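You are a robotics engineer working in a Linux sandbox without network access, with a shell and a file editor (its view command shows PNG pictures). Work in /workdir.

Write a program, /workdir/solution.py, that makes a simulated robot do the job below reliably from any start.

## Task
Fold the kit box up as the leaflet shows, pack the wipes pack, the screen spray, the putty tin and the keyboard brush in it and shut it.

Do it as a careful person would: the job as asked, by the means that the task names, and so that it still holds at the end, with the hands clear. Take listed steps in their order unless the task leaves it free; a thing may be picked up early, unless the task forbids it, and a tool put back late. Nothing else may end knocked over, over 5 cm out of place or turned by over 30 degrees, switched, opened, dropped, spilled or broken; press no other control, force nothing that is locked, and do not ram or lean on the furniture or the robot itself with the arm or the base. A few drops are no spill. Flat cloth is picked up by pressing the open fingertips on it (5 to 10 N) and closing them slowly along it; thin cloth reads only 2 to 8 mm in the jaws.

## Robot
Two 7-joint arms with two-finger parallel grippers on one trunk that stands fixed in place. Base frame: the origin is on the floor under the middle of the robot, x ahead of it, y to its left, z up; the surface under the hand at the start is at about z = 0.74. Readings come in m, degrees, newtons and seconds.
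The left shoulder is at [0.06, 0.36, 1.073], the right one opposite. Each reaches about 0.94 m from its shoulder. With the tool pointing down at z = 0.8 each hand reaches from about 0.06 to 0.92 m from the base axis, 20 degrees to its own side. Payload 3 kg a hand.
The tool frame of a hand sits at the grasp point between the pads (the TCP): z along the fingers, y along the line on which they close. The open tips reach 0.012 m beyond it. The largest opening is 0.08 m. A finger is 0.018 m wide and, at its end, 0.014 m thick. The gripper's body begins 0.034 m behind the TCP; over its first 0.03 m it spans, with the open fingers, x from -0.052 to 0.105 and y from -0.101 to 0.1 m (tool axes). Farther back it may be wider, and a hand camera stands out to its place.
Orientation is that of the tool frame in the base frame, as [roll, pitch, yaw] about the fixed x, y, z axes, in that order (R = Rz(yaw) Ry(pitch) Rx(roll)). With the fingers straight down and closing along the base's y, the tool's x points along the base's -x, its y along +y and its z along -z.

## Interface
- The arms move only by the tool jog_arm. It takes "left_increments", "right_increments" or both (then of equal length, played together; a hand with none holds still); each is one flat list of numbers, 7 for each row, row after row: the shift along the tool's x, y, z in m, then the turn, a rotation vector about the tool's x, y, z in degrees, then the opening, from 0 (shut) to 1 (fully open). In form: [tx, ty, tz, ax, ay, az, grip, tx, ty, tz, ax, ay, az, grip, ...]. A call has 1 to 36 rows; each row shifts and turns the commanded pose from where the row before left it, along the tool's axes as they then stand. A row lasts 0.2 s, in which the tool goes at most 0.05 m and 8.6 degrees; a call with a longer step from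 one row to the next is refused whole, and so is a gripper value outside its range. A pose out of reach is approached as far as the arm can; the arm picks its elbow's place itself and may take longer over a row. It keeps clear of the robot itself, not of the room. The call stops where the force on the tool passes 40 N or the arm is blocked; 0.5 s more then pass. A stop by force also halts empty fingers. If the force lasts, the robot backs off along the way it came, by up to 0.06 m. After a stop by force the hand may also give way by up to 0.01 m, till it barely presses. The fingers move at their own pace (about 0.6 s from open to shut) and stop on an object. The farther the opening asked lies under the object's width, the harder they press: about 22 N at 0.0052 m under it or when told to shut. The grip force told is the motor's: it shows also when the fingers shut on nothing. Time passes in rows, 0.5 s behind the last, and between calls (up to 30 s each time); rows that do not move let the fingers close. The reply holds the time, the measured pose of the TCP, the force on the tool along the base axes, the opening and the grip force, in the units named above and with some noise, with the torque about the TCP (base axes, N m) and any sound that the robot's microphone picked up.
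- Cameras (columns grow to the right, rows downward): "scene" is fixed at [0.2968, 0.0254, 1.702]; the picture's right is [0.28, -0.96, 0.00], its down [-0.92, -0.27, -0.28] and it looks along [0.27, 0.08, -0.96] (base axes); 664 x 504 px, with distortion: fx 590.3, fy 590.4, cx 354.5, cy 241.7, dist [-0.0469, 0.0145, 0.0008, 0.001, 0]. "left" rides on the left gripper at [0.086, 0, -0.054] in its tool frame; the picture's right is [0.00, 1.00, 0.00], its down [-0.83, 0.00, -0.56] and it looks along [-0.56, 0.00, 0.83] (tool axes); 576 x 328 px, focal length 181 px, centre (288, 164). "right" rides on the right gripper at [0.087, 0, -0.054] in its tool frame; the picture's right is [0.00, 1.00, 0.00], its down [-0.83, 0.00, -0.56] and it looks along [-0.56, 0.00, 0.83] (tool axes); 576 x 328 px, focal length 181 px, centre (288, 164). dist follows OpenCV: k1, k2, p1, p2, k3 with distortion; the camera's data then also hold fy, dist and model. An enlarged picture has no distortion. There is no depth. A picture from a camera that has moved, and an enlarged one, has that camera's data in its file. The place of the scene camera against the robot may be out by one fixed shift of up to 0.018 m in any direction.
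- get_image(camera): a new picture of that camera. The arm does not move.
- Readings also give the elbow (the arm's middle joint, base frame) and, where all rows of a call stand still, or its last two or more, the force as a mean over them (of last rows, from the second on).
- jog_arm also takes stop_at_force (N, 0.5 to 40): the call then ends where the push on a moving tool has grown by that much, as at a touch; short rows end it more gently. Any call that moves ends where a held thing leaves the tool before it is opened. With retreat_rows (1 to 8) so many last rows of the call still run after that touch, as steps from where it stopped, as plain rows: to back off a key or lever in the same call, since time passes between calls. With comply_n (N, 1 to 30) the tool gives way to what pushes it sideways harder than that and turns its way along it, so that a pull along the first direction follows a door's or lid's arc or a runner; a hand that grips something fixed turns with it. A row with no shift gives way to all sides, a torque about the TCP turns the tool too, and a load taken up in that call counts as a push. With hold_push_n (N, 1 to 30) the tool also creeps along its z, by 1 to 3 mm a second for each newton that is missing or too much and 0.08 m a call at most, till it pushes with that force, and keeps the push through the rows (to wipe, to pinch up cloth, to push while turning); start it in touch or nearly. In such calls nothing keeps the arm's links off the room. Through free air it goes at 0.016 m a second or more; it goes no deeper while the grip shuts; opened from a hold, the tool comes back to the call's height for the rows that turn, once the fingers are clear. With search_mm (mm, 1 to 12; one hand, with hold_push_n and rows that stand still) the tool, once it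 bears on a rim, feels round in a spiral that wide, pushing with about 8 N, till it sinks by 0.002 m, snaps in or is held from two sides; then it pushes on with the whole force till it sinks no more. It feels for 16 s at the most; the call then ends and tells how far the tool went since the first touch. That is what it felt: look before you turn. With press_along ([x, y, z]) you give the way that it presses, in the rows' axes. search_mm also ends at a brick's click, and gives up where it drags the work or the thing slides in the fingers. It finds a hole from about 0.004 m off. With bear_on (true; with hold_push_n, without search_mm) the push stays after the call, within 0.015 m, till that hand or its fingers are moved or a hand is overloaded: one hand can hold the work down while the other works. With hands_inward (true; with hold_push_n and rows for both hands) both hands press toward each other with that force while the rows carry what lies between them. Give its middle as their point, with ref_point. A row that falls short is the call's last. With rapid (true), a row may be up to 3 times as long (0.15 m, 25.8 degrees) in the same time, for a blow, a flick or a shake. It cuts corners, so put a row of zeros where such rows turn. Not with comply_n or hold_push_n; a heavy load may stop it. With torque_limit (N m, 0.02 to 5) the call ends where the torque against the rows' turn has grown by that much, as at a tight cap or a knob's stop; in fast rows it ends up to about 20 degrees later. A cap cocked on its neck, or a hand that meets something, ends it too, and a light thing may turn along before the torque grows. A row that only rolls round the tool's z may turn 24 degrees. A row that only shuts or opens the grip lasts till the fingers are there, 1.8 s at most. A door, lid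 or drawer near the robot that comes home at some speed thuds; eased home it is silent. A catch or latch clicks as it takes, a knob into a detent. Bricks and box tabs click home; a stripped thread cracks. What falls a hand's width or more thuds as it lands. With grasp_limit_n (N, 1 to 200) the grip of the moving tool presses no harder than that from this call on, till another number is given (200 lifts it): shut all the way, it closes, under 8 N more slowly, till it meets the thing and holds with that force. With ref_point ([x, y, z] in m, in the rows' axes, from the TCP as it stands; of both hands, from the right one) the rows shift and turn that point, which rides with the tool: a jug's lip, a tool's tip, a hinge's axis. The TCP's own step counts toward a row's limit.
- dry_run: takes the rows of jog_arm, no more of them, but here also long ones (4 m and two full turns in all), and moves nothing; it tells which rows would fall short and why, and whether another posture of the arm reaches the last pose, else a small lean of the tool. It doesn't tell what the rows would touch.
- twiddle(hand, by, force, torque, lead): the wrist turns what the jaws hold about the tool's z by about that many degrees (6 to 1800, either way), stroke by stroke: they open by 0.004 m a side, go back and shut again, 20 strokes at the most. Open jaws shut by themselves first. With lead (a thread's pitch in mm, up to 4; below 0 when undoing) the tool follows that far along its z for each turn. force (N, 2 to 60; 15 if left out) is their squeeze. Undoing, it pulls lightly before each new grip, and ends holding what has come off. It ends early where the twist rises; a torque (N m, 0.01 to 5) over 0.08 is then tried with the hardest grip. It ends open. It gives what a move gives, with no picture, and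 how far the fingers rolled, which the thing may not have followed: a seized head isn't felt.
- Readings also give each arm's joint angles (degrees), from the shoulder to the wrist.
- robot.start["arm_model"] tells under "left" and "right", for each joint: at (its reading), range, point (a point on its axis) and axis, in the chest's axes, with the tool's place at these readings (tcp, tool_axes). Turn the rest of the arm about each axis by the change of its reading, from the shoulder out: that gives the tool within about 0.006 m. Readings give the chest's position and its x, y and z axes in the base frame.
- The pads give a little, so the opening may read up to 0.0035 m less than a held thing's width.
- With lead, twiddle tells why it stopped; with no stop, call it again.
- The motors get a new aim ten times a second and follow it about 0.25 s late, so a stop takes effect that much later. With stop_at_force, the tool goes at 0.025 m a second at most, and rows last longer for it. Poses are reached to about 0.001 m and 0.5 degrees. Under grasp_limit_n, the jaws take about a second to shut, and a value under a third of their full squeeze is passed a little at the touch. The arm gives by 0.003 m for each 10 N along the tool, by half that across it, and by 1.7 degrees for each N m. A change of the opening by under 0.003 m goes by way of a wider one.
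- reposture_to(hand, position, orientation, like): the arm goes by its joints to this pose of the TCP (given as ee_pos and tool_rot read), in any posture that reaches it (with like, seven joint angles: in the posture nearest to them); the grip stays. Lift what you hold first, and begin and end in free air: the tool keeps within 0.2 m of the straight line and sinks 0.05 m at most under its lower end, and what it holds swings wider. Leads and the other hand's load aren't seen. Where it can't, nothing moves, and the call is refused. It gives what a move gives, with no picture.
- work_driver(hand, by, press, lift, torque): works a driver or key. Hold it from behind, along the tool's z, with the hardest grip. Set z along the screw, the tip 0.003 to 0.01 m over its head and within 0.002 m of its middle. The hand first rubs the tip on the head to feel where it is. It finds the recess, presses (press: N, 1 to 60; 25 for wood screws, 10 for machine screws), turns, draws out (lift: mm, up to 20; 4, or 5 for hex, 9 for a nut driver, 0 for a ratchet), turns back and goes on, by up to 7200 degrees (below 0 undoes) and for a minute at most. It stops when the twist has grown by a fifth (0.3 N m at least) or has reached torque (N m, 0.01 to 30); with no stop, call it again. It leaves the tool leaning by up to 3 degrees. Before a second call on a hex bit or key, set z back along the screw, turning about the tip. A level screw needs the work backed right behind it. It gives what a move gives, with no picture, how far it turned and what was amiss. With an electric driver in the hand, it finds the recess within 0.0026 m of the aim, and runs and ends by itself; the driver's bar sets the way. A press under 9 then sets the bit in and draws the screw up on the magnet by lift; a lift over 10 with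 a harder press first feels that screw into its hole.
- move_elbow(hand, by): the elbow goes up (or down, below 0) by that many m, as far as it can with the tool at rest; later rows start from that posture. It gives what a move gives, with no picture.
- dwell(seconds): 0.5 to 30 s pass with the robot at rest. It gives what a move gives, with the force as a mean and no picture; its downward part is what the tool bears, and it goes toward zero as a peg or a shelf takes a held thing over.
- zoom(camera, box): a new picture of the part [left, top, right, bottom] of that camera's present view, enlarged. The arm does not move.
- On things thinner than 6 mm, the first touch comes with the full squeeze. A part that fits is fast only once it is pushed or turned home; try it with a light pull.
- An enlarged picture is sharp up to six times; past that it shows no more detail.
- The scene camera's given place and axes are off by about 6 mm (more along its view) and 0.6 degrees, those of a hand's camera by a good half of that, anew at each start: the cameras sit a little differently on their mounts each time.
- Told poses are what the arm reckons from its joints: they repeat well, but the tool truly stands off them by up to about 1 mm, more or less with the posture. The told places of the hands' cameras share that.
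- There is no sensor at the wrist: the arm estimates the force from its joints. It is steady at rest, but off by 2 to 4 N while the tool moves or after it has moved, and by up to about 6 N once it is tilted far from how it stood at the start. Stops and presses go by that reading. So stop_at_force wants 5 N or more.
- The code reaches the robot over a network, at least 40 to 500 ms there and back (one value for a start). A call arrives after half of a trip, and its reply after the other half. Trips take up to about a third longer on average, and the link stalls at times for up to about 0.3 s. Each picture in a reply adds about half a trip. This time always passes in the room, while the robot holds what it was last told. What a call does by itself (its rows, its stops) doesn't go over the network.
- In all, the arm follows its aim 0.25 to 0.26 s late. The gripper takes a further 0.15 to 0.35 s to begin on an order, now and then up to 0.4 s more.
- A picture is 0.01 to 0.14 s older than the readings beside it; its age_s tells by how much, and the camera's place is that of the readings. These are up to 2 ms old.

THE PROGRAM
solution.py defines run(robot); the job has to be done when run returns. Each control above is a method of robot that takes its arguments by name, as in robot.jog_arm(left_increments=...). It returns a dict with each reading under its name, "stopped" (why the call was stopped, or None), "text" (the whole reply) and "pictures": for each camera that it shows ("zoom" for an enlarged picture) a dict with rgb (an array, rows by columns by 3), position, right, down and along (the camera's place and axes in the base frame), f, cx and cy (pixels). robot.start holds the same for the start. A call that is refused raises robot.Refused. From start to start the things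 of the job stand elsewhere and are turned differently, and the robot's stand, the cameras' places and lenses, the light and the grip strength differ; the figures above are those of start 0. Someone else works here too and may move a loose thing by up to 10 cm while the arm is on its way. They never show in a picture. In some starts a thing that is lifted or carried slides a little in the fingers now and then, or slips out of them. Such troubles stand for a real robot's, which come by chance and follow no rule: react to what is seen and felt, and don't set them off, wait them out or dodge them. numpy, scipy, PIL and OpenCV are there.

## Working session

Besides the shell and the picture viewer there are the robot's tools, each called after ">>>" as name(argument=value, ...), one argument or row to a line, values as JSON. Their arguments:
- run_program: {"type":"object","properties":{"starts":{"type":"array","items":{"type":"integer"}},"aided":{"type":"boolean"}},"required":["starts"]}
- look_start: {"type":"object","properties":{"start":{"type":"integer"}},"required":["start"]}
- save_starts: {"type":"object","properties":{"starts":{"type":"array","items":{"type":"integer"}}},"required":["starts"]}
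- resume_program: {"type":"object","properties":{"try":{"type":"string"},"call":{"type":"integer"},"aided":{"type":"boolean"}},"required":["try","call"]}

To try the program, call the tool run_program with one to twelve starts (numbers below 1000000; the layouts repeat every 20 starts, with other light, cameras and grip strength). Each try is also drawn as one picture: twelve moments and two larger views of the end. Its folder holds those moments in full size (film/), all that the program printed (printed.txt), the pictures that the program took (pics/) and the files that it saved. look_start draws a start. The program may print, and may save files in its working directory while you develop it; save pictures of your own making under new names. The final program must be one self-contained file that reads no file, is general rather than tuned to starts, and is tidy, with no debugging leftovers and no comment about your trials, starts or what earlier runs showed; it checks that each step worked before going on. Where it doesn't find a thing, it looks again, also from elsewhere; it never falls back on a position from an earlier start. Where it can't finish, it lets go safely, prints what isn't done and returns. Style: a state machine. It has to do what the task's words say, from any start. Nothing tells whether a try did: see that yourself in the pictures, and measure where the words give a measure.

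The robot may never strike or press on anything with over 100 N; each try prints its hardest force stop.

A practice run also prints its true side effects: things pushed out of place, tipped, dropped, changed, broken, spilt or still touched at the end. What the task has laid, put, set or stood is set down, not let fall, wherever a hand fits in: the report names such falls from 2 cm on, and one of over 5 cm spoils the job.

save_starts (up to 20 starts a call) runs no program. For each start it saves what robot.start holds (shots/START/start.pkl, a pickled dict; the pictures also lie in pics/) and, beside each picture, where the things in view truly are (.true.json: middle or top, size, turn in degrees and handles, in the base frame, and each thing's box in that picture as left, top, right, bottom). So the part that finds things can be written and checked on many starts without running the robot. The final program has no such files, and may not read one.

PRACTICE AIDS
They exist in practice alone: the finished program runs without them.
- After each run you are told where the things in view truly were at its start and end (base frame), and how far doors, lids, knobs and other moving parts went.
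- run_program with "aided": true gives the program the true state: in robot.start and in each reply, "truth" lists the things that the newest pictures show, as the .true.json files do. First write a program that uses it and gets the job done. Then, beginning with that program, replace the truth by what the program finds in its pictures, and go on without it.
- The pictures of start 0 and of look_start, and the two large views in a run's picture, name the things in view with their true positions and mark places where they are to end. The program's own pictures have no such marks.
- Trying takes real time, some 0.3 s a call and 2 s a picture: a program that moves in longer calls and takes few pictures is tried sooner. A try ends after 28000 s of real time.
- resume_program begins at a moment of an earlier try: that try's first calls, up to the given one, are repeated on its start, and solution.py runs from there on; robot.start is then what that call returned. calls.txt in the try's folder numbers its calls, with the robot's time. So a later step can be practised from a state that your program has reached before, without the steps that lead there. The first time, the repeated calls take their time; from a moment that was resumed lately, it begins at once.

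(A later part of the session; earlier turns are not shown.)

>>> run_program(
  starts=[40,41,44,45,47,55],
  aided=true,
)

```text
start 40: the program ran to its end; ended at 723 s after 458 calls; force stops 1, the hardest at 40 N; side effects: none; picture: runs/101_start40/film.png
truly, at the start (base frame, m): kit box middle [0.513, 0.023, 0.741], turned 28.0 degrees; wipes pack middle [0.713, 0.143, 0.75], turned -73.0 degrees; kit box inside top [0.512, 0.024, 0.743], turned 28.0 degrees; screen spray middle [0.709, 0.276, 0.75], turned -50.0 degrees; putty tin middle [0.733, -0.043, 0.75], turned 69.0 degrees; keyboard brush middle [0.739, 0.05, 0.749], turned -169.0 degrees; kit box inner wall middle [0.591, -0.122, 0.741], turned to 0.0 degrees (shut 90.0, open 0.0); kit box wall top middle [0.578, -0.098, 0.741], turned to -0.0 degrees (shut 90.0, open 0.0); kit box front wall middle [0.564, -0.073, 0.741], turned to -0.0 degrees (shut 90.0, open 0.0); kit box right front ear middle [0.656, -0.025, 0.741], turned to -0.0 degrees (shut 90.0, open 0.0); kit box right lid wing middle [0.493, 0.257, 0.741], turned to 0.0 degrees (shut 90.0, open 0.0); kit box left front ear middle [0.474, -0.123, 0.741], turned to -0.0 degrees (shut 90.0, open 0.0); kit box right back ear middle [0.552, 0.167, 0.741], turned to 0.0 degrees (shut 90.0, open 0.0); kit box lid middle [0.412, 0.209, 0.741], turned to -0.0 degrees (shut 90.0, open 0.0); kit box back wall middle [0.461, 0.118, 0.741], turned to -0.0 degrees (shut 90.0, open 0.0); kit box right side middle [0.604, 0.072, 0.741], turned to -0.0 degrees (shut 90.0, open 0.0)
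truly, at the end (base frame, m): kit box inside top [0.537, -0.04, 0.743], turned -7.0 degrees; kit box wall top middle [0.527, -0.122, 0.791], turned to 88.3 degrees (shut 90.0, open 0.0); kit box lid middle [0.537, -0.037, 0.787], turned to 92.1 degrees (shut 90.0, open 0.0); kit box inner wall middle [0.527, -0.118, 0.767], turned to 90.9 degrees (shut 90.0, open 0.0); kit box front wall middle [0.526, -0.125, 0.766], turned to 89.4 degrees (shut 90.0, open 0.0); kit box left lid wing middle [0.462, -0.03, 0.768], turned to 87.8 degrees (shut 90.0, open 0.0); kit box left side middle [0.458, -0.031, 0.766], turned to 89.5 degrees (shut 90.0, open 0.0); kit box right lid wing middle [0.61, -0.048, 0.768], turned to 92.1 degrees (shut 90.0, open 0.0); kit box right side middle [0.615, -0.051, 0.766], turned to 89.5 degrees (shut 90.0, open 0.0); kit box back wall middle [0.547, 0.042, 0.766], turned to 90.4 degrees (shut 90.0, open 0.0); folded teal t-shirt middle [0.564, -0.429, 0.769], turned -89.0 degrees; folded teal t-shirt middle [0.569, -0.423, 0.75], turned -91.0 degrees; box leaflet middle [0.899, 0.029, 0.873], turned -91.0 degrees
truly, parts that move: kit box inner wall turns from 90 (shut) to 0 (open) degrees: 0 at the start, 0 to 110.8 on the way, 90.9 at the end; kit box wall top turns from 90 (shut) to 0 (open) degrees: -0 at the start, -0 to 97 on the way, 88.3 at the end; kit box front wall turns from 90 (shut) to 0 (open) degrees: -0 at the start, -0 to 90.6 on the way, 89.4 at the end; kit box right front ear turns from 90 (shut) to 0 (open) degrees: -0 at the start, -35 to 138.7 on the way, 89.6 at the end; kit box right lid wing turns from 90 (shut) to 0 (open) degrees: 0 at the start, 0 to 172 on the way, 92.1 at the end; kit box left front ear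 turns from 90 (shut) to 0 (open) degrees: -0 at the start, -37 to 142.2 on the way, 89.6 at the end; kit box right back ear turns from 90 (shut) to 0 (open) degrees: 0 at the start, -35.5 to 168.6 on the way, 81.8 at the end; kit box lid turns from 90 (shut) to 0 (open) degrees: -0 at the start, -3.1 to 92.1 on the way, 92.1 at the end
crease lid flaps: a move ended early: stopped in row 3 (right hand): the force on the tool passed its limit at 40 N (the readings are from after the stop); the commanded pose is now the measured one
pick thing: a move ended early: stopped in row 3 (left hand): the held thing left the tool; the commanded pose is now the measured one
TROUBLE crease_lid_flaps a move ended early: stopped in row 3 (right hand): the force on the tool passed its limit at 40 N (the readings are from after the stop); the commanded pose is now the measured one
TROUBLE pick_thing a move ended early: stopped in row 3 (left hand): the held thing left the tool; the commanded pose is now the measured one
su0 pb15 ssw15 fsw54 ffe68 sfw86 rfw104 lfw109 mr142 fbe158 slf178 clf227!(gap16) ts249 mr252 fbe257 slf269 clf272 rbw284 pt304! ts318 cp321 pt324 pt336 cp344 pt347 pt359 cp367 pt370 pt382 cp390 pt393 pt405 cp413 tts416 tw429 sl443 cl455

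start 41: the program ran to its end; ended at 717 s after 411 calls; force stops 0; side effects: none; picture: runs/101_start41/film.png
truly, at the start (base frame, m): kit box middle [0.563, 0.041, 0.741], turned -6.0 degrees; wipes pack middle [0.794, 0.116, 0.75], turned 81.0 degrees; kit box inside top [0.563, 0.043, 0.743], turned -6.0 degrees; screen spray middle [0.781, 0.29, 0.75], turned 24.0 degrees; putty tin middle [0.743, -0.104, 0.75], turned -140.0 degrees; keyboard brush middle [0.803, -0.006, 0.749], turned -148.0 degrees; folded teal t-shirt middle [0.614, -0.379, 0.769], turned -89.0 degrees; folded teal t-shirt middle [0.619, -0.372, 0.75], turned -91.0 degrees; kit box inner wall middle [0.546, -0.122, 0.741], turned to 0.0 degrees (shut 90.0, open 0.0); kit box left lid wing middle [0.493, 0.265, 0.741], turned to 0.0 degrees (shut 90.0, open 0.0); kit box left back ear middle [0.472, 0.16, 0.741], turned to 0.0 degrees (shut 90.0, open 0.0); kit box wall top middle [0.549, -0.095, 0.741], turned to -0.0 degrees (shut 90.0, open 0.0); kit box lid middle [0.586, 0.252, 0.741], turned to 0.0 degrees (shut 90.0, open 0.0); kit box back wall middle [0.575, 0.149, 0.741], turned to -0.0 degrees (shut 90.0, open 0.0); kit box right front ear middle [0.655, -0.079, 0.741], turned to -0.0 degrees (shut 90.0, open 0.0); kit box front wall middle [0.552, -0.067, 0.741], turned to -0.0 degrees (shut 90.0, open 0.0)
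truly, at the end (base frame, m): kit box inside top [0.531, -0.051, 0.743], turned -7.0 degrees; kit box wall top middle [0.522, -0.133, 0.79], turned to 91.2 degrees (shut 90.0, open 0.0); kit box lid middle [0.532, -0.048, 0.787], turned to 92.1 degrees (shut 90.0, open 0.0); kit box inner wall middle [0.522, -0.13, 0.766], turned to 88.0 degrees (shut 90.0, open 0.0); kit box front wall middle [0.521, -0.137, 0.766], turned to 89.4 degrees (shut 90.0, open 0.0); kit box left lid wing middle [0.457, -0.042, 0.768], turned to 87.8 degrees (shut 90.0, open 0.0); kit box left side middle [0.453, -0.043, 0.766], turned to 89.5 degrees (shut 90.0, open 0.0); kit box right side middle [0.61, -0.062, 0.766], turned to 89.5 degrees (shut 90.0, open 0.0); kit box back wall middle [0.541, 0.03, 0.766], turned to 90.4 degrees (shut 90.0, open 0.0); folded teal t-shirt middle [0.614, -0.379, 0.769], turned -89.0 degrees; folded teal t-shirt middle [0.619, -0.372, 0.75], turned -91.0 degrees; box leaflet middle [0.973, 0.09, 0.873], turned -83.0 degrees
truly, parts that move: kit box inner wall turns from 90 (shut) to 0 (open) degrees: 0 at the start, 0 to 110 on the way, 88 at the end; kit box left lid wing turns from 90 (shut) to 0 (open) degrees: 0 at the start, -0.1 to 98.3 on the way, 87.8 at the end; kit box left back ear turns from 90 (shut) to 0 (open) degrees: 0 at the start, -35.1 to 171.5 on the way, 90.2 at the end; kit box wall top turns from 90 (shut) to 0 (open) degrees: -0 at the start, -0 to 97 on the way, 91.2 at the end; kit box lid turns from 90 (shut) to 0 (open) degrees: 0 at the start, -2.5 to 92.1 on the way, 92.1 at the end; kit box back wall turns from 90 (shut) to 0 (open) degrees: -0 at the start, -6.9 to 90.5 on the way, 90.4 at the end; kit box right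 front ear turns from 90 (shut) to 0 (open) degrees: -0 at the start, -37.9 to 141.4 on the way, 89.6 at the end; kit box front wall turns from 90 (shut) to 0 (open) degrees: -0 at the start, -0 to 90.6 on the way, 89.4 at the end

su0 pb15 ssw15 fsw53 ffe67 sfw85 rfw104 lfw109 mr123 fbe139 slf160 clf211(gap18) rbw234 pt254 pt278 cp286 pt289 pt301 cp309 pt312 pt324 cp332 pt335 pt358 cp366 tts369 tw382 sl396 cl408

start 44: the program ran to its end; ended at 705 s after 438 calls; force stops 1, the hardest at 40 N; side effects: none; picture: runs/101_start44/film.png
truly, at the start (base frame, m): kit box middle [0.556, -0.033, 0.741], turned 25.0 degrees; wipes pack middle [0.774, 0.111, 0.75], turned 108.0 degrees; kit box inside top [0.556, -0.031, 0.743], turned 25.0 degrees; screen spray middle [0.63, 0.227, 0.75], turned -128.0 degrees; putty tin middle [0.828, -0.188, 0.75], turned -162.0 degrees; keyboard brush middle [0.752, -0.04, 0.749], turned 124.0 degrees; kit box left front ear middle [0.509, -0.176, 0.741], turned to -0.0 degrees (shut 90.0, open 0.0); kit box inner wall middle [0.626, -0.181, 0.741], turned to 0.0 degrees (shut 90.0, open 0.0); kit box wall top middle [0.614, -0.156, 0.741], turned to -0.0 degrees (shut 90.0, open 0.0); kit box front wall middle [0.602, -0.131, 0.741], turned to -0.0 degrees (shut 90.0, open 0.0); kit box left side middle [0.462, -0.076, 0.741], turned to 0.0 degrees (shut 90.0, open 0.0); kit box right lid wing middle [0.55, 0.202, 0.741], turned to 0.0 degrees (shut 90.0, open 0.0); kit box right back ear middle [0.604, 0.109, 0.741], turned to 0.0 degrees (shut 90.0, open 0.0); kit box right front ear middle [0.697, -0.089, 0.741], turned to -0.0 degrees (shut 90.0, open 0.0); kit box lid middle [0.467, 0.16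, 0.741], turned to -0.0 degrees (shut 90.0, open 0.0); kit box back wall middle [0.51, 0.066, 0.741], turned to -0.0 degrees (shut 90.0, open 0.0)
truly, at the end (base frame, m): kit box inside top [0.513, -0.14, 0.743], turned -7.0 degrees; kit box wall top middle [0.503, -0.222, 0.791], turned to 89.4 degrees (shut 90.0, open 0.0); kit box lid middle [0.514, -0.137, 0.787], turned to 92.1 degrees (shut 90.0, open 0.0); kit box inner wall middle [0.504, -0.218, 0.766], turned to 89.8 degrees (shut 90.0, open 0.0); kit box front wall middle [0.503, -0.226, 0.766], turned to 89.4 degrees (shut 90.0, open 0.0); kit box right lid wing middle [0.587, -0.148, 0.768], turned to 92.1 degrees (shut 90.0, open 0.0); kit box left lid wing middle [0.439, -0.13, 0.768], turned to 87.8 degrees (shut 90.0, open 0.0); kit box right side middle [0.592, -0.151, 0.766], turned to 89.5 degrees (shut 90.0, open 0.0); kit box left side middle [0.434, -0.132, 0.766], turned to 89.5 degrees (shut 90.0, open 0.0); kit box back wall middle [0.523, -0.058, 0.766], turned to 90.3 degrees (shut 90.0, open 0.0); folded teal t-shirt middle [0.614, -0.479, 0.769], turned -89.0 degrees; folded teal t-shirt middle [0.619, -0.472, 0.75], turned -91.0 degrees; box leaflet middle [0.953, 0.078, 0.873], turned -88.0 degrees
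truly, parts that move: kit box left front ear turns from 90 (shut) to 0 (open) degrees: -0 at the start, -24.5 to 137.8 on the way, 89.6 at the end; kit box inner wall turns from 90 (shut) to 0 (open) degrees: 0 at the start, 0 to 110.4 on the way, 89.8 at the end; kit box wall top turns from 90 (shut) to 0 (open) degrees: -0 at the start, -0 to 97.1 on the way, 89.4 at the end; kit box front wall turns from 90 (shut) to 0 (open) degrees: -0 at the start, -0 to 90.5 on the way, 89.4 at the end; kit box left side turns from 90 (shut) to 0 (open) degrees: 0 at the start, -0.1 to 146.7 on the way, 89.5 at the end; kit box right lid wing turns from 90 (shut) to 0 (open) degrees: 0 at the start, -0.1 to 172 on the way, 92.1 at the end; kit box right back ear turns from 90 (shut) to 0 (open) degrees: 0 at the start, -44.1 to 172 on the way, 83.8 at the end; kit box right front ear turns from 90 (shut) to 0 (open) degrees: -0 at the start, -43.6 to 139.3 on the way, 89.6 at the end
crease lid flaps: a move ended early: stopped in row 3 (right hand): the force on the tool passed its limit at 40 N (the readings are from after the stop); the commanded pose is now the measured one
TROUBLE crease_lid_flaps a move ended early: stopped in row 3 (right hand): the force on the tool passed its limit at 40 N (the readings are from after the stop); the commanded pose is now the measured one
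su0 pb15 ssw15 fsw54 ffe69 sfw88 rfw106 lfw111 mr126 fbe142 slf161 clf210!(gap17) ts233 mr236 fbe241 slf254 clf257 rbw268 pt287 pt299 cp307 pt310 pt328 cp336 pt339 pt362 cp370 pt373 pt385 cp393 tts396 tw408 sl422 cl435

start 45: the program ran to its end; ended at 658 s after 423 calls; force stops 0; side effects: none; picture: runs/101_start45/film.png
truly, at the start (base frame, m): kit box middle [0.416, -0.025, 0.741], turned -18.0 degrees; wipes pack middle [0.655, 0.117, 0.75], turned 100.0 degrees; kit box inside top [0.417, -0.023, 0.743], turned -18.0 degrees; screen spray middle [0.666, 0.242, 0.75], turned -11.0 degrees; putty tin middle [0.603, -0.117, 0.75], turned -88.0 degrees; keyboard brush middle [0.681, -0.043, 0.749], turned 9.0 degrees; kit box lid flap middle [0.51, 0.272, 0.741], turned to 0.0 degrees (shut 90.0, open 0.0); kit box lid middle [0.48, 0.177, 0.741], turned to 0.0 degrees (shut 90.0, open 0.0); kit box right front ear middle [0.482, -0.161, 0.741], turned to -0.0 degrees (shut 90.0, open 0.0); kit box left lid wing middle [0.392, 0.209, 0.741], turned to 0.0 degrees (shut 90.0, open 0.0); kit box right lid wing middle [0.57, 0.152, 0.741], turned to 0.0 degrees (shut 90.0, open 0.0); kit box right side middle [0.515, -0.056, 0.741], turned to -0.0 degrees (shut 90.0, open 0.0); kit box wall top middle [0.375, -0.155, 0.741], turned to -0.0 degrees (shut 90.0, open 0.0); kit box front wall middle [0.384, -0.129, 0.741], turned to -0.0 degrees (shut 90.0, open 0.0); kit box inner wall middle [0.367, -0.182, 0.741], turned to 0.0 degrees (shut 90.0, open 0.0); kit box back wall middle [0.449, 0.079, 0.741], turned to -0.0 degrees (shut 90.0, open 0.0)
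truly, at the end (base frame, m): kit box inside top [0.485, -0.187, 0.743], turned -7.0 degrees; kit box wall top middle [0.475, -0.269, 0.79], turned to 91.4 degrees (shut 90.0, open 0.0); kit box lid middle [0.486, -0.184, 0.787], turned to 92.1 degrees (shut 90.0, open 0.0); kit box inner wall middle [0.476, -0.265, 0.766], turned to 87.8 degrees (shut 90.0, open 0.0); kit box front wall middle [0.475, -0.272, 0.766], turned to 89.4 degrees (shut 90.0, open 0.0); kit box left lid wing middle [0.411, -0.177, 0.768], turned to 87.8 degrees (shut 90.0, open 0.0); kit box right side middle [0.564, -0.198, 0.766], turned to 89.5 degrees (shut 90.0, open 0.0); kit box left side middle [0.406, -0.179, 0.766], turned to 89.8 degrees (shut 90.0, open 0.0); kit box back wall middle [0.495, -0.105, 0.766], turned to 90.3 degrees (shut 90.0, open 0.0); folded teal t-shirt middle [0.514, -0.479, 0.769], turned -89.0 degrees; folded teal t-shirt middle [0.519, -0.472, 0.75], turned -91.0 degrees; box leaflet middle [0.87, -0.003, 0.873], turned -90.0 degrees
truly, parts that move: kit box lid flap turns from 90 (shut) to 0 (open) degrees: 0 at the start, -0.1 to 172 on the way, 97.7 at the end; kit box lid turns from 90 (shut) to 0 (open) degrees: 0 at the start, -2.2 to 92.1 on the way, 92.1 at the end; kit box right front ear turns from 90 (shut) to 0 (open) degrees: -0 at the start, -34.6 to 139.9 on the way, 89.6 at the end; kit box left lid wing turns from 90 (shut) to 0 (open) degrees: 0 at the start, 0 to 100.6 on the way, 87.8 at the end; kit box right lid wing turns from 90 (shut) to 0 (open) degrees: 0 at the start, -0.1 to 172 on the way, 92 at the end; kit box right side turns from 90 (shut) to 0 (open) degrees: -0 at the start, -0 to 149.9 on the way, 89.5 at the end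; kit box wall top turns from 90 (shut) to 0 (open) degrees: -0 at the start, -0 to 97.1 on the way, 91.4 at the end; kit box front wall turns from 90 (shut) to 0 (open) degrees: -0 at the start, -0 to 90.5 on the way, 89.4 at the end

su0 pb15 ssw27 fsw63 ffe77 sfw95 rfw113 lfw119 mr133 fbe149 slf168 clf217(gap18) rbw240 pt259 cw268 cp286 pt289 pt301 cp309 pt312 pt324 cp332 pt335 pt347 cp355 pt358 pt370 cp378 tts381 tw394 sl408 cl420

start 47: the program ran to its end; ended at 742 s after 422 calls; force stops 0; side effects: none; picture: runs/101_start47/film.png
truly, at the start (base frame, m): kit box middle [0.516, -0.04, 0.741], turned 22.0 degrees; wipes pack middle [0.726, -0.031, 0.75], turned 154.0 degrees; kit box inside top [0.516, -0.038, 0.743], turned 22.0 degrees; screen spray middle [0.737, 0.122, 0.75], turned 179.0 degrees; putty tin middle [0.727, -0.116, 0.75], turned 95.0 degrees; keyboard brush middle [0.732, -0.187, 0.749], turned 143.0 degrees; kit box inner wall middle [0.578, -0.192, 0.741], turned to 0.0 degrees (shut 90.0, open 0.0); kit box wall top middle [0.568, -0.166, 0.741], turned to -0.0 degrees (shut 90.0, open 0.0); kit box front wall middle [0.557, -0.14, 0.741], turned to -0.0 degrees (shut 90.0, open 0.0); kit box left front ear middle [0.462, -0.18, 0.741], turned to -0.0 degrees (shut 90.0, open 0.0); kit box right front ear middle [0.654, -0.103, 0.741], turned to -0.0 degrees (shut 90.0, open 0.0); kit box right lid wing middle [0.522, 0.195, 0.741], turned to 0.0 degrees (shut 90.0, open 0.0); kit box right back ear middle [0.572, 0.1, 0.741], turned to 0.0 degrees (shut 90.0, open 0.0); kit box lid middle [0.437, 0.157, 0.741], turned to 0.0 degrees (shut 90.0, open 0.0); kit box lid flap middle [0.399, 0.249, 0.741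], turned to 0.0 degrees (shut 90.0, open 0.0); kit box back wall middle [0.476, 0.061, 0.741], turned to -0.0 degrees (shut 90.0, open 0.0)
truly, at the end (base frame, m): kit box inside top [0.524, -0.086, 0.743], turned -7.0 degrees; kit box wall top middle [0.514, -0.168, 0.791], turned to 89.6 degrees (shut 90.0, open 0.0); kit box lid middle [0.525, -0.083, 0.787], turned to 92.1 degrees (shut 90.0, open 0.0); kit box inner wall middle [0.515, -0.165, 0.766], turned to 89.6 degrees (shut 90.0, open 0.0); kit box front wall middle [0.514, -0.172, 0.766], turned to 89.4 degrees (shut 90.0, open 0.0); kit box left lid wing middle [0.45, -0.076, 0.768], turned to 87.8 degrees (shut 90.0, open 0.0); kit box right side middle [0.603, -0.098, 0.766], turned to 89.5 degrees (shut 90.0, open 0.0); kit box left side middle [0.446, -0.078, 0.766], turned to 89.5 degrees (shut 90.0, open 0.0); kit box back wall middle [0.535, -0.005, 0.766], turned to 90.3 degrees (shut 90.0, open 0.0); folded teal t-shirt middle [0.564, -0.529, 0.769], turned -89.0 degrees; box leaflet middle [0.918, -0.092, 0.873], turned -96.0 degrees; folded teal t-shirt middle [0.569, -0.522, 0.75], turned -91.0 degrees
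truly, parts that move: kit box inner wall turns from 90 (shut) to 0 (open) degrees: 0 at the start, 0 to 110.4 on the way, 89.6 at the end; kit box wall top turns from 90 (shut) to 0 (open) degrees: -0 at the start, -0 to 97.1 on the way, 89.6 at the end; kit box front wall turns from 90 (shut) to 0 (open) degrees: -0 at the start, -0 to 90.5 on the way, 89.4 at the end; kit box left front ear turns from 90 (shut) to 0 (open) degrees: -0 at the start, -27.8 to 136.2 on the way, 89.6 at the end; kit box right front ear turns from 90 (shut) to 0 (open) degrees: -0 at the start, -41.7 to 140.5 on the way, 89.6 at the end; kit box right lid wing turns from 90 (shut) to 0 (open) degrees: 0 at the start, -0.1 to 172 on the way, 92.5 at the end; kit box right back ear turns from 90 (shut) to 0 (open) degrees: 0 at the start, -42.2 to 172 on the way, 83.1 at the end; kit box lid turns from 90 (shut) to 0 (open) degrees: 0 at the start, -2.9 to 92.1 on the way, 92.1 at the end

su0 pb15 ssw15 fsw76 ffe90 sfw108 rfw124 lfw129 mr161 fbe177 slf196 clf245(gap17) rbw269 pt288 pt300 cp308 pt311 pt323 cp331 pt334 pt346 cp354 pt357 pt369 cp377 tts380 tw392 sl406 cl419

start 55: the program ran to its end; ended at 648 s after 406 calls; force stops 0; side effects: none; picture: runs/101_start55/film.png
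truly, at the start (base frame, m): kit box middle [0.556, -0.096, 0.741], turned 22.0 degrees; wipes pack middle [0.729, 0.03, 0.75], turned -103.0 degrees; kit box inside top [0.556, -0.094, 0.743], turned 22.0 degrees; screen spray middle [0.626, 0.234, 0.75], turned 144.0 degrees; putty tin middle [0.761, -0.228, 0.75], turned -134.0 degrees; keyboard brush middle [0.789, -0.096, 0.749], turned 40.0 degrees; kit box right lid wing middle [0.562, 0.139, 0.741], turned to 0.0 degrees (shut 90.0, open 0.0); kit box lid flap middle [0.439, 0.193, 0.741], turned to 0.0 degrees (shut 90.0, open 0.0); kit box lid middle [0.477, 0.101, 0.741], turned to -0.0 degrees (shut 90.0, open 0.0); kit box inner wall middle [0.618, -0.248, 0.741], turned to 0.0 degrees (shut 90.0, open 0.0); folded teal t-shirt middle [0.614, -0.479, 0.769], turned -89.0 degrees; kit box right back ear middle [0.611, 0.044, 0.741], turned to 0.0 degrees (shut 90.0, open 0.0); kit box wall top middle [0.607, -0.222, 0.741], turned to -0.0 degrees (shut 90.0, open 0.0); kit box front wall middle [0.597, -0.196, 0.741], turned to -0.0 degrees (shut 90.0, open 0.0); kit box left front ear middle [0.502, -0.236, 0.741], turned to -0.0 degrees (shut 90.0, open 0.0); folded teal t-shirt middle [0.619, -0.473, 0.75], turned -91.0 degrees
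truly, at the end (base frame, m): kit box inside top [0.516, -0.171, 0.743], turned -7.0 degrees; kit box wall top middle [0.506, -0.253, 0.791], turned to 88.6 degrees (shut 90.0, open 0.0); kit box lid middle [0.517, -0.168, 0.787], turned to 92.1 degrees (shut 90.0, open 0.0); kit box inner wall middle [0.506, -0.249, 0.766], turned to 90.5 degrees (shut 90.0, open 0.0); kit box front wall middle [0.505, -0.256, 0.766], turned to 89.4 degrees (shut 90.0, open 0.0); kit box lid flap middle [0.507, -0.242, 0.764], turned to 97.6 degrees (shut 90.0, open 0.0); kit box left lid wing middle [0.442, -0.161, 0.768], turned to 87.8 degrees (shut 90.0, open 0.0); kit box right lid wing middle [0.59, -0.18, 0.768], turned to 91.9 degrees (shut 90.0, open 0.0); kit box left side middle [0.437, -0.162, 0.766], turned to 89.5 degrees (shut 90.0, open 0.0); kit box right side middle [0.595, -0.183, 0.766], turned to 89.5 degrees (shut 90.0, open 0.0); kit box back wall middle [0.527, -0.089, 0.766], turned to 90.4 degrees (shut 90.0, open 0.0); folded teal t-shirt middle [0.614, -0.479, 0.769], turned -89.0 degrees; folded teal t-shirt middle [0.619, -0.473, 0.75], turned -91.0 degrees; box leaflet middle [0.951, -0.029, 0.873], turned -93.0 degrees
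truly, parts that move: kit box right lid wing turns from 90 (shut) to 0 (open) degrees: 0 at the start, -0.1 to 172 on the way, 91.9 at the end; kit box lid flap turns from 90 (shut) to 0 (open) degrees: 0 at the start, 0 to 172 on the way, 97.6 at the end; kit box lid turns from 90 (shut) to 0 (open) degrees: -0 at the start, -2.9 to 92.1 on the way, 92.1 at the end; kit box inner wall turns from 90 (shut) to 0 (open) degrees: 0 at the start, 0 to 109.5 on the way, 90.5 at the end; kit box right back ear turns from 90 (shut) to 0 (open) degrees: 0 at the start, -33.6 to 168.2 on the way, 84.2 at the end; kit box wall top turns from 90 (shut) to 0 (open) degrees: -0 at the start, -0 to 96.6 on the way, 88.6 at the end; kit box front wall turns from 90 (shut) to 0 (open) degrees: -0 at the start, -0 to 90.5 on the way, 89.4 at the end; kit box left front ear turns from 90 (shut) to 0 (open) degrees: -0 at the start, -43.4 to 140.9 on the way, 89.6 at the end

su0 pb15 ssw15 fsw52 ffe66 sfw85 rfw101 lfw106 mr127 fbe143 slf162 clf211(gap17) rbw234 pt254 pt266 cp274 pt277 pt293 cp301 pt304 pt316 cp324 pt327 pt352 cp360 tts363 tw376 sl390 cl403
```

```bash
cd /workdir && cat mk.sh && wc -l src/*.py && python3 tmp/cl.py 101_start44 212 236
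```

```text
#!/bin/bash
# mk.sh 'practice arguments' [extra file]
cd /workdir; cat src/*.py | sed -e "s/    def run(self):/    def run(self, first):/; s/state, failures = 'survey', Counter()/state, failures = first, Counter()/; s/state = getattr(self, state)()/state = self.step(state)/" > solution.py
cat dev/rec.py $2 >> solution.py; printf "\n\ndef run(robot):\n    practice(robot, $1)\n" >> solution.py; python3 -m py_compile solution.py && date
  168 src/a_base.py
  243 src/b_vision.py
  206 src/c_arms.py
  268 src/d_things.py
 1072 src/e_job.py
 1957 total
212 jog16 F[0.2 149.8 91.2][-0 -0 1]w60 D[0.4 334.7 111.1][1 1 1]w80 box=[-0 2 1] fbe=90 fla=20 flw=16 fs=89 nbe=88 nlw=11 ns=89 rim=86 tilt=0
215 jog5 F[-0.3 150.1 17.6][2 1 0]w60 D[1.4 333.9 111.1][1 0 1]w80 box=[-1 1 1] fbe=90 fla=20 flw=16 fs=89 inn=94 nbe=88 nlw=11 ns=89 tilt=0
216 jog4 F[-0 150 15.1][0 -0 7]w60 D[1.3 333.9 111.2][1 0 2]w80 box=[-1 1 2] fbe=90 fla=20 flw=16 fs=89 inn=94 nbe=88 nlw=11 ns=89 tilt=0
217 jog4 F[0.3 150.4 14.9][-4 -5 21]w60 D[1.1 333.8 111.3][1 0 2]w80
218 jog3 F[0.4 150.7 14.8][-3 -5 28]w60 D[1 333.8 111.4][1 1 1]w80
219 jog7 F[0.5 150.7 14.8][-3 -6 28]w60 D[82.2 259.7 27.2][2 1 1]w80 box=[-1 2 2] fbe=90 fla=20 flw=16 fs=89 inn=94 nbe=88 nlw=11 ns=89 tilt=0
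220 jog3 F[0.5 150.8 14.8][-2 -6 28]w60 D[82.3 259.7 19.1][1 1 2]w80
221 jog21 F[-0.7 152.1 14.7][-2 -2 26]w60 D[5.9 259.5 23.4][1 3 11]w80 box=[1 3 2] fbe=90 fla=20 flw=172 fs=89 inn=94 nbe=88 nlw=11 ns=89 tilt=0
222 jog11 F[-0.7 152.2 14.7][-3 -2 28]w60 D[68.6 259.5 76.6][0 1 1]w80 box=[1 3 2] fbe=90 fla=20 flw=92 fs=89 inn=94 nbe=88 nlw=11 ns=89 tilt=0
223 jog9 F[-0.6 152.2 14.7][-1 -3 29]w60 D[-84 259 28.4][1 0 0]w80
224 jog3 F[-0.6 152.2 14.7][-3 -2 29]w60 D[-83.1 259.1 20.7][0 0 0]w80
225 jog16 F[4.7 150.8 15 ][6 -4 25]w60 D[-30.7 257.8 47 ][-5 1 4]w80 box=[1 1 2] fbe=90 fla=20 flw=92 fs=89 inn=94 nbe=88 nlw=91 ns=89 tilt=0
226 jog9 F[4.7 150.8 15 ][6 -5 26]w60 D[-69.1 258.9 77.8][2 1 -0]w80 box=[1 1 2] fbe=90 fla=20 flw=92 fs=89 inn=94 nbe=88 nlw=46 ns=89 tilt=0
227 jog7 F[4.6 150.9 15 ][6 -2 27]w60 D[-0.1 348.2 23.4][-1 1 1]w40
228 jog3 F[4.6 150.9 15 ][5 -2 26]w60 D[0.1 347.9 15.5][-0 1 1]w40
229 jog36 F[4.4 150.8 15 ][6 -3 26]w60 D[-0 270.6 18.7][-0 2 10]w40 box=[1 1 2] fbe=90 fla=172 flw=92 fs=89 inn=94 nbe=88 nlw=46 ns=89 tilt=0
230 jog11 F[4.4 150.8 15 ][6 -5 25]w60 D[-0.8 337.3 71.6][0 1 1]w40 box=[1 1 2] fbe=90 fla=98 flw=92 fs=89 inn=94 nbe=88 nlw=46 ns=89 tilt=0
231 jog4 F[3.7 150.6 15.5][0 -0 0]w60 D[-0.5 337.1 71.2][-0 2 1]w40
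232 jog9 F[3.7 150.6 15.5][1 2 0]w60 D[-0.4 337 202.1][-0 1 2]w40
233 jog13 F[2.4 149.9 201.2][2 1 -1]w60 D[0 336.8 202.1][0 0 1]w40 box=[1 1 1] fbe=90 fla=98 flw=92 fs=89 nbe=88 nlw=46 ns=89 rim=86 tilt=0
234 jog7 F[-1.4 -71.6 191.3][1 -1 1]w80 D[0.9 208.3 192.1][-1 0 0]w80 box=[1 1 1] fla=98 flw=92 fro=89 fs=89 inn=94 nbe=88 nlw=46 ns=89 rim=86 tilt=0
```

```bash
cd /workdir && cat src/a_base.py src/c_arms.py
```

```text
"""Folds the kit box, packs the wipes, spray, putty and brush into it and shuts it.

Lengths are in mm and angles in degrees. In the box frame the origin lies on the table under the
middle of the base, y runs toward the lid, x away from the robot and z up.
"""
import contextlib
import math
import re
from collections import Counter, namedtuple

import cv2
import numpy as np
from scipy.optimize import least_squares
from scipy.spatial.transform import Rotation

HANDS = ('left', 'right')
TABLE = 740.0
X, Y, Z = np.eye(3)


class Trouble(Exception):
    """A step did not turn out as it should."""


# ---------------------------------------------------------------------------------- geometry

def vec(*values):
    return np.array(values, float)


def unit(v):
    return np.asarray(v, float) / np.linalg.norm(v)


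def cs(angle):
    return math.cos(math.radians(angle)), math.sin(math.radians(angle))


def wrap(angle, period=360.0):
    return (angle + period / 2) % period - period / 2


def rot(axis, angle):
    x, y, z = unit(axis)
    c, s = cs(angle)
    cross = np.array([[0, -z, y], [z, 0, -x], [-y, x, 0]])
    return np.eye(3) + s * cross + (1 - c) * cross @ cross


def from_rotvec(v):
    return Rotation.from_rotvec(v, degrees=True).as_matrix()


def to_rotvec(R):
    return Rotation.from_matrix(R).as_rotvec(degrees=True)


def upright(heading):
    """Tool axes with the fingers straight down and the camera toward the heading."""
    return rot(Z, heading) @ np.diag([1.0, -1.0, -1.0])


# ------------------------------------------------------------------------------- the blank

CARD = 3.0
SIDE_X, SIDE_LEN, EAR_Y = 78.8, 49.5, 80.7
FRONT_Y, FRONT_LEN, ROLL_LEN = -84.0, 49.2, 102.0
BACK_Y, BACK_LEN = 84.0, 49.0
WING_X = 74.5
FLAP_Y, FLAP_LEN = 291.0, 40.0
SIDES = {1: 'far', -1: 'near'}

Panel = namedtuple('Panel', 'parent crease outward outline')


def blank_panels():
    """The panels of the flat blank, parents first."""
    def panel(parent, crease, outward, outline):
        return Panel(parent, vec(*crease, CARD / 2), vec(*outward, 0), np.array(outline, float))

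    def both_halves(half):
        return half + [(-x, y) for x, y in reversed(half)]

    panels = {
        'base': panel(None, (0, 0), (0, 1), both_halves([(SIDE_X, FRONT_Y), (SIDE_X, BACK_Y)])),
        'front': panel('base', (0, FRONT_Y), (0, -1), both_halves([(80, FRONT_Y), (80, -133.2)])),
        'rim': panel('front', (0, -133.2), (0, -1), both_halves([(77, -133.2), (77, -139.9)])),
        'inner': panel('rim', (0, -139.9), (0, -1), both_halves([(76.5, -139.9), (73, -187)])),
        'back': panel('base', (0, BACK_Y), (0, 1), both_halves([(78, BACK_Y), (78, 133)])),
        'lid': panel('back', (0, 133), (0, 1), both_halves([(WING_X, 133), (WING_X, FLAP_Y)])),
        'flap': panel('lid', (0, FLAP_Y), (0, 1), both_halves([(69.5, FLAP_Y), (58, 331)])),
    }
    for s, side in SIDES.items():
        def half(points):
            return [(s * x, y) for x, y in points]

        wall = f'{side} wall'
        panels[wall] = panel('base', (s * SIDE_X, 0), (s, 0), half(
            [(SIDE_X, -EAR_Y), (128.3, -EAR_Y), (128.3, EAR_Y), (SIDE_X, EAR_Y)]))
        panels[f'{side} front ear'] = panel(wall, (0, -EAR_Y), (0, -1), half(
            [(81.5, -EAR_Y), (126.4, -EAR_Y), (126.4, -120), (116.5, -140), (81.5, -140)]))
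        panels[f'{side} back ear'] = panel(wall, (0, EAR_Y), (0, 1), half(
            [(81.5, EAR_Y), (126.2, EAR_Y), (126.2, 116.5), (116, 136.5), (81.5, 136.5)]))
        panels[f'{side} wing'] = panel('lid', (s * WING_X, 0), (s, 0), half(
            [(WING_X, 139.3), (90.5, 147.5), (100, 158), (108, 171), (114.7, 186), (114.7, 269.5), (WING_X, 284.5)]))
        panels[f'{side} tab'] = panel('inner', (0, -187), (0, -1), half(
            [(26, -187), (60, -187), (58, -190), (28, -190)]))
    return panels


PANELS = blank_panels()


class Box:
    """Where the box is believed to be and how far each crease is folded."""

    def __init__(self, x, y, yaw, hand=1, folds=None):
        self.x, self.y, self.yaw, self.hand = x, y, yaw, hand
        self.folds = dict(folds or dict.fromkeys(PANELS, 0.0))
        self.origin = vec(x, y, TABLE)
        self.axes = rot(Z, yaw) @ np.diag([1.0, hand, 1.0])

    def value(self, name):
        return self.folds[name] if name in PANELS else getattr(self, name)

    def changed(self, values):
        place = [values.get(name, getattr(self, name)) for name in ('x', 'y', 'yaw')]
        return Box(*place, self.hand, {name: values.get(name, a) for name, a in self.folds.items()})

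    def world(self, point):
        return self.origin + np.asarray(point, float) @ self.axes.T

    def local(self, point):
        return (np.asarray(point, float) - self.origin) @ self.axes

    def placements(self):
        """For each panel the turn and shift that take it from the flat blank into the room."""
        placed = {'base': (self.axes, self.origin)}
        for name, panel in PANELS.items():
            if panel.parent:
                R, p = placed[panel.parent]
                fold = rot((panel.outward[1], -panel.outward[0], 0), self.folds[name])
                placed[name] = (R @ fold, p + R @ (panel.crease - fold @ panel.crease))
        return placed

    def solids(self, names=PANELS):
        """The corners of each panel in the room."""
        placed = self.placements()
        return [SLABS[name] @ placed[name][0].T + placed[name][1] for name in names]


def prism(outline, height):
    return np.array([(x, y, z) for z in (0, height) for x, y in outline], float)


def rim_samples(outline, spacing=5.0):
    """Points along an outline, each with the direction of its edge."""
    points, directions = [], []
    for a, b in zip(outline, np.roll(outline, -1, axis=0)):
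        count = int(np.linalg.norm(b - a) / spacing)
        for i in range(count):
            points.append(vec(*(a + (b - a) * (i + 0.5) / count), 0))
            directions.append(vec(*unit(b - a), 0))
    return np.array(points), np.array(directions)


SLABS = {name: prism(panel.outline, CARD) for name, panel in PANELS.items()}
RIMS = {name: rim_samples(panel.outline) for name, panel in PANELS.items()}


# -------------------------------------------------------------------------------------- arms

Pose = namedtuple('Pose', 'p R opening', defaults=(None, None, None))
TIP = vec(0, 0, 12)
FINGER_WIDTH, FINGER_THICKNESS, FULL_OPENING = 17.2, 14.3, 80.0
ELBOW_OUT = 50.0
ROWS = 36


class Chain:
    """The kinematics of one arm."""

    def __init__(self, hand, start):
        model = start['arm_model'][hand]
        self.side = 1 if hand == 'left' else -1
        self.chest = (np.array(start['chest axes']).T, np.array(start['chest position']) * 1000)
        self.joints = list(zip(np.array(model['axis']), np.array(model['point']) * 1000, model['at']))
        self.tool = (np.array(model['tcp']) * 1000, np.array(model['tool_axes']).T)
        self.limits = np.array(model['range']).T
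        self.shoulder = self.forward(model['at'])[1][0]

    def forward(self, angles):
        """The tool's pose, and a point on and the direction of each joint's axis."""
        R, p = self.chest
        points, axes = [], []
        for (axis, point, reading), angle in zip(self.joints, angles):
            points.append(R @ point + p)
            axes.append(R @ axis)
            turn = rot(axis, angle - reading)
            R, p = R @ turn, p + R @ (point - turn @ point)
        return Pose(R @ self.tool[0] + p, R @ self.tool[1]), points, axes

    def elbow_circle(self, points):
        """How far the elbow is swung outward from its highest place, and the rise of its circle."""
        line = unit(points[4] - points[0])
        up = unit(Z - line * line[2])
        high, out = (points[3] - points[0]) @ up, (points[3] - points[0]) @ np.cross(up, line) * self.side
        return math.degrees(math.atan2(out, high)), math.hypot(out, high) * up[2]

    def off_the_trunk(self, pose):
        """The pose, moved out if the arm would have to fold up against the trunk for it."""
        outward = (pose.p - self.shoulder) * (1, 1, 0)
        return pose._replace(p=pose.p + unit(outward) * max(0, 375 - np.linalg.norm(outward)))

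    def solve(self, pose):
        """Joint angles for a pose with the elbow swung out."""
        def misses(angles):
            tool, points, _ = self.forward(angles)
            return np.r_[tool.p - pose.p, 2 * to_rotvec(pose.R.T @ tool.R),
                         0.2 * (self.elbow_circle(points)[0] - ELBOW_OUT)]

        heading = wrap(math.degrees(math.atan2(-pose.R[1, 0], -pose.R[0, 0])) * self.side + 90) - 90
        low, high = self.limits[0] + 4, self.limits[1] - 4
        low[1] = 8
        guess = np.clip([-40, ELBOW_OUT, 75, 130, -ELBOW_OUT, 50, 5 + ELBOW_OUT + heading], low + 1, high - 1)
        return least_squares(misses, guess, bounds=(low, high), max_nfev=40).x

    def parts(self, angles, tool, opening):
        """Capsules (two ends and a radius) that enclose the arm and its hand."""
        _, points, axes = self.forward(angles)
        shoulder, elbow, wrist = points[0], points[3], points[4]
        back, across = axes[4] * np.sign(axes[4] @ (elbow - wrist)), -axes[5]
        hand = [((0, 0, -240), (0, 0, -120), 46), ((0, 75, -64), (0, -75, -64), 31),
                ((88, 0, -56), (50, 0, -80), 19), ((-41, 0, -50), (-41, 0, -80), 16)]
        hand += [((0, s * (opening / 2 + 7), 2), (0, s * (opening / 2 + 18), -32), 13) for s in (1, -1)]
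        return [(shoulder, elbow, 75), (wrist + 360 * back, wrist + 240 * back, 60),
                (wrist + 200 * back + 75 * across, wrist + 90 * across, 35),
                (wrist - 20 * across, wrist + 80 * across, 50), (wrist, tool.p - 207 * tool.R[:, 2], 48)
                ] + [(tool.p + tool.R @ a, tool.p + tool.R @ b, radius) for a, b, radius in hand]


class Arms:
    """Moves the arms through way points given in the base frame."""

    def __init__(self, robot):
        self.robot = robot
        self.reading = robot.start
        self.chains = {hand: Chain(hand, robot.start) for hand in HANDS}
        self.aim = {hand: self.pose(hand) for hand in HANDS}
        self.clicks = 0
        self.carrying = False

    def call(self, control, **arguments):
        try:
            reply = getattr(self.robot, control)(**arguments)
        except self.robot.Refused as refusal:
            raise Trouble(f'{control} was refused: {refusal}') from refusal
        if 'left_ee_pos' in reply:
            self.reading = reply
        self.clicks += sum(line.count('click') for line in reply['text'].splitlines() if 'heard' in line)
        return reply

    def pose(self, hand):
        R = Rotation.from_euler('xyz', self.reading[f'{hand}_tool_rot'], degrees=True).as_matrix()
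        return Pose(np.array(self.reading[f'{hand}_ee_pos']) * 1000, R, min(self.opening(hand), FULL_OPENING))

    def opening(self, hand):
        return self.reading[f'{hand}_width'] * 1000

    def force(self, hand):
        return np.array(self.reading[f'{hand}_ft_force'])

    def angles(self, hand):
        return self.reading[f'{hand}_joint angles']

    def parts(self):
        return [part for hand in HANDS
                for part in self.chains[hand].parts(self.angles(hand), self.pose(hand), self.opening(hand))]

    def take_aim(self, hand):
        """Takes the measured pose as the one that further steps start from."""
        self.aim[hand] = self.pose(hand)._replace(opening=self.aim[hand].opening)

    def settle(self, hand):
        """Corrects the aim of a free hand for the drift that many relative steps add up to."""
        self.aim[hand] = self.aim[hand]._replace(p=self.pose(hand).p)

    def shifted(self, hand, shift, opening=None):
        return Pose(self.aim[hand].p + shift, None, opening)

    def plan_rows(self, paths, step, turn):
        """Cuts the paths into the same number of short steps for each hand."""
        rows = {hand: [self.aim[hand]] for hand in paths}
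        for i in range(max(map(len, paths.values()))):
            legs = {}
            for hand, path in paths.items():
                now = rows[hand][-1]
                goal = Pose(*(old if new is None else new for old, new in zip(now, path[min(i, len(path) - 1)])))
                legs[hand] = (now, goal.p - now.p, to_rotvec(now.R.T @ goal.R), goal.opening)
            count = max(math.ceil(max(np.linalg.norm(shift) / step, np.linalg.norm(spin) / turn, 1) - 1e-6)
                        for _, shift, spin, _ in legs.values())
            for hand, (now, shift, spin, opening) in legs.items():
                rows[hand] += [Pose(now.p + shift * k / count, now.R @ from_rotvec(spin * k / count), opening)
                               for k in range(1, count + 1)]
        return rows

    def move(self, paths, step=40.0, turn=8.0, rest=0, **options):
        """Plays the hands' paths together; a row goes at most step mm and turn degrees."""
        rows = {hand: poses + poses[-1:] * rest for hand, poses in self.plan_rows(paths, step, turn).items()}
        while len(next(iter(rows.values()))) > 1:
            increments = {
                f'{hand}_increments': [
                    float(value) for a, b in zip(poses, poses[1:ROWS + 1])
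                    for value in (*(a.R.T @ (b.p - a.p) / 1000), *to_rotvec(a.R.T @ b.R), b.opening / FULL_OPENING)]
                for hand, poses in rows.items()}
            reply = self.call('jog_arm', **increments, **options)
            self.aim.update({hand: poses[:ROWS + 1][-1] for hand, poses in rows.items()})
            if not reply['stopped'] and 'out of reach' not in reply['text']:
                rows = {hand: poses[ROWS:] for hand, poses in rows.items()}
                continue
            for hand in paths:
                self.take_aim(hand)
            if 'left the tool' not in (reply['stopped'] or '') or self.carrying:
                raise Trouble(f"a move ended early: {reply['stopped'] or 'out of reach'}")
            row = int(re.search(r'stopped in row (\d+)', reply['text']).group(1))
            rows = self.plan_rows({hand: poses[row:] for hand, poses in rows.items()}, step, turn)

    def lower(self, hand, pose, force=7):
        """Goes down to a pose, or until the hand meets something; tells how far over the pose it ended."""
        try:
            self.move({hand: [pose]}, step=4, stop_at_force=force)
        except Trouble:
            self.take_aim(hand)
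        return self.aim[hand].p[2] - pose.p[2]

    def grip(self, hand, opening):
        self.move({hand: [Pose(opening=opening)]}, rest=1)

    def swing(self, hand, pose):
        """Goes by the joints to a pose in free air, arriving with the elbow swung out."""
        angles = self.chains[hand].solve(pose)
        reply = self.call('reposture_to', hand=hand, position=(pose.p / 1000).tolist(), like=angles.tolist(),
                          orientation=Rotation.from_matrix(pose.R).as_euler('xyz', degrees=True).tolist())
        self.take_aim(hand)
        if reply['stopped']:
            raise Trouble(f"a swing ended early: {reply['stopped']}")

    def spread(self, *hands):
        """Swings the elbows of free hands out again, which keeps the two wrists apart."""
        for hand in hands or HANDS:
            self.settle(hand)
            chain, pose = self.chains[hand], self.aim[hand]
            swivel, rise = chain.elbow_circle(chain.forward(self.angles(hand))[1])
            if 4 < swivel < 0.8 * ELBOW_OUT:
                self.call('move_elbow', hand=hand, by=rise * (cs(ELBOW_OUT)[0] - cs(swivel)[0]) / 1000)
            elif swivel <= 4:
                high = pose._replace(p=vec(*pose.p[:2], max(pose.p[2], TABLE + 200)))
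                with contextlib.suppress(Trouble):
                    self.move({hand: [high]})
                self.swing(hand, chain.off_the_trunk(high))
                self.move({hand: [pose._replace(p=vec(*self.aim[hand].p[:2], pose.p[2] + 60)), pose]})

    def press(self, hand, force, travel=8.0, direction=-Z, give=0.3):
        """Goes on in a direction until the hand bears with this force; tells whether it met something."""
        idle, first = self.force(hand), self.aim[hand].p
        for _ in range(12):
            borne = (idle - self.force(hand)) @ direction
            if abs(borne - force) < max(1.5, 0.12 * force):
                return True
            if borne < 2 and (self.aim[hand].p - first) @ direction > travel:
                return False
            advance = min(6.0, give * (force - borne) + (1.0 if borne < 2 else 0))
            self.move({hand: [self.shifted(hand, advance * direction)]}, step=2, rest=1)
        return (idle - self.force(hand)) @ direction > force / 2
```

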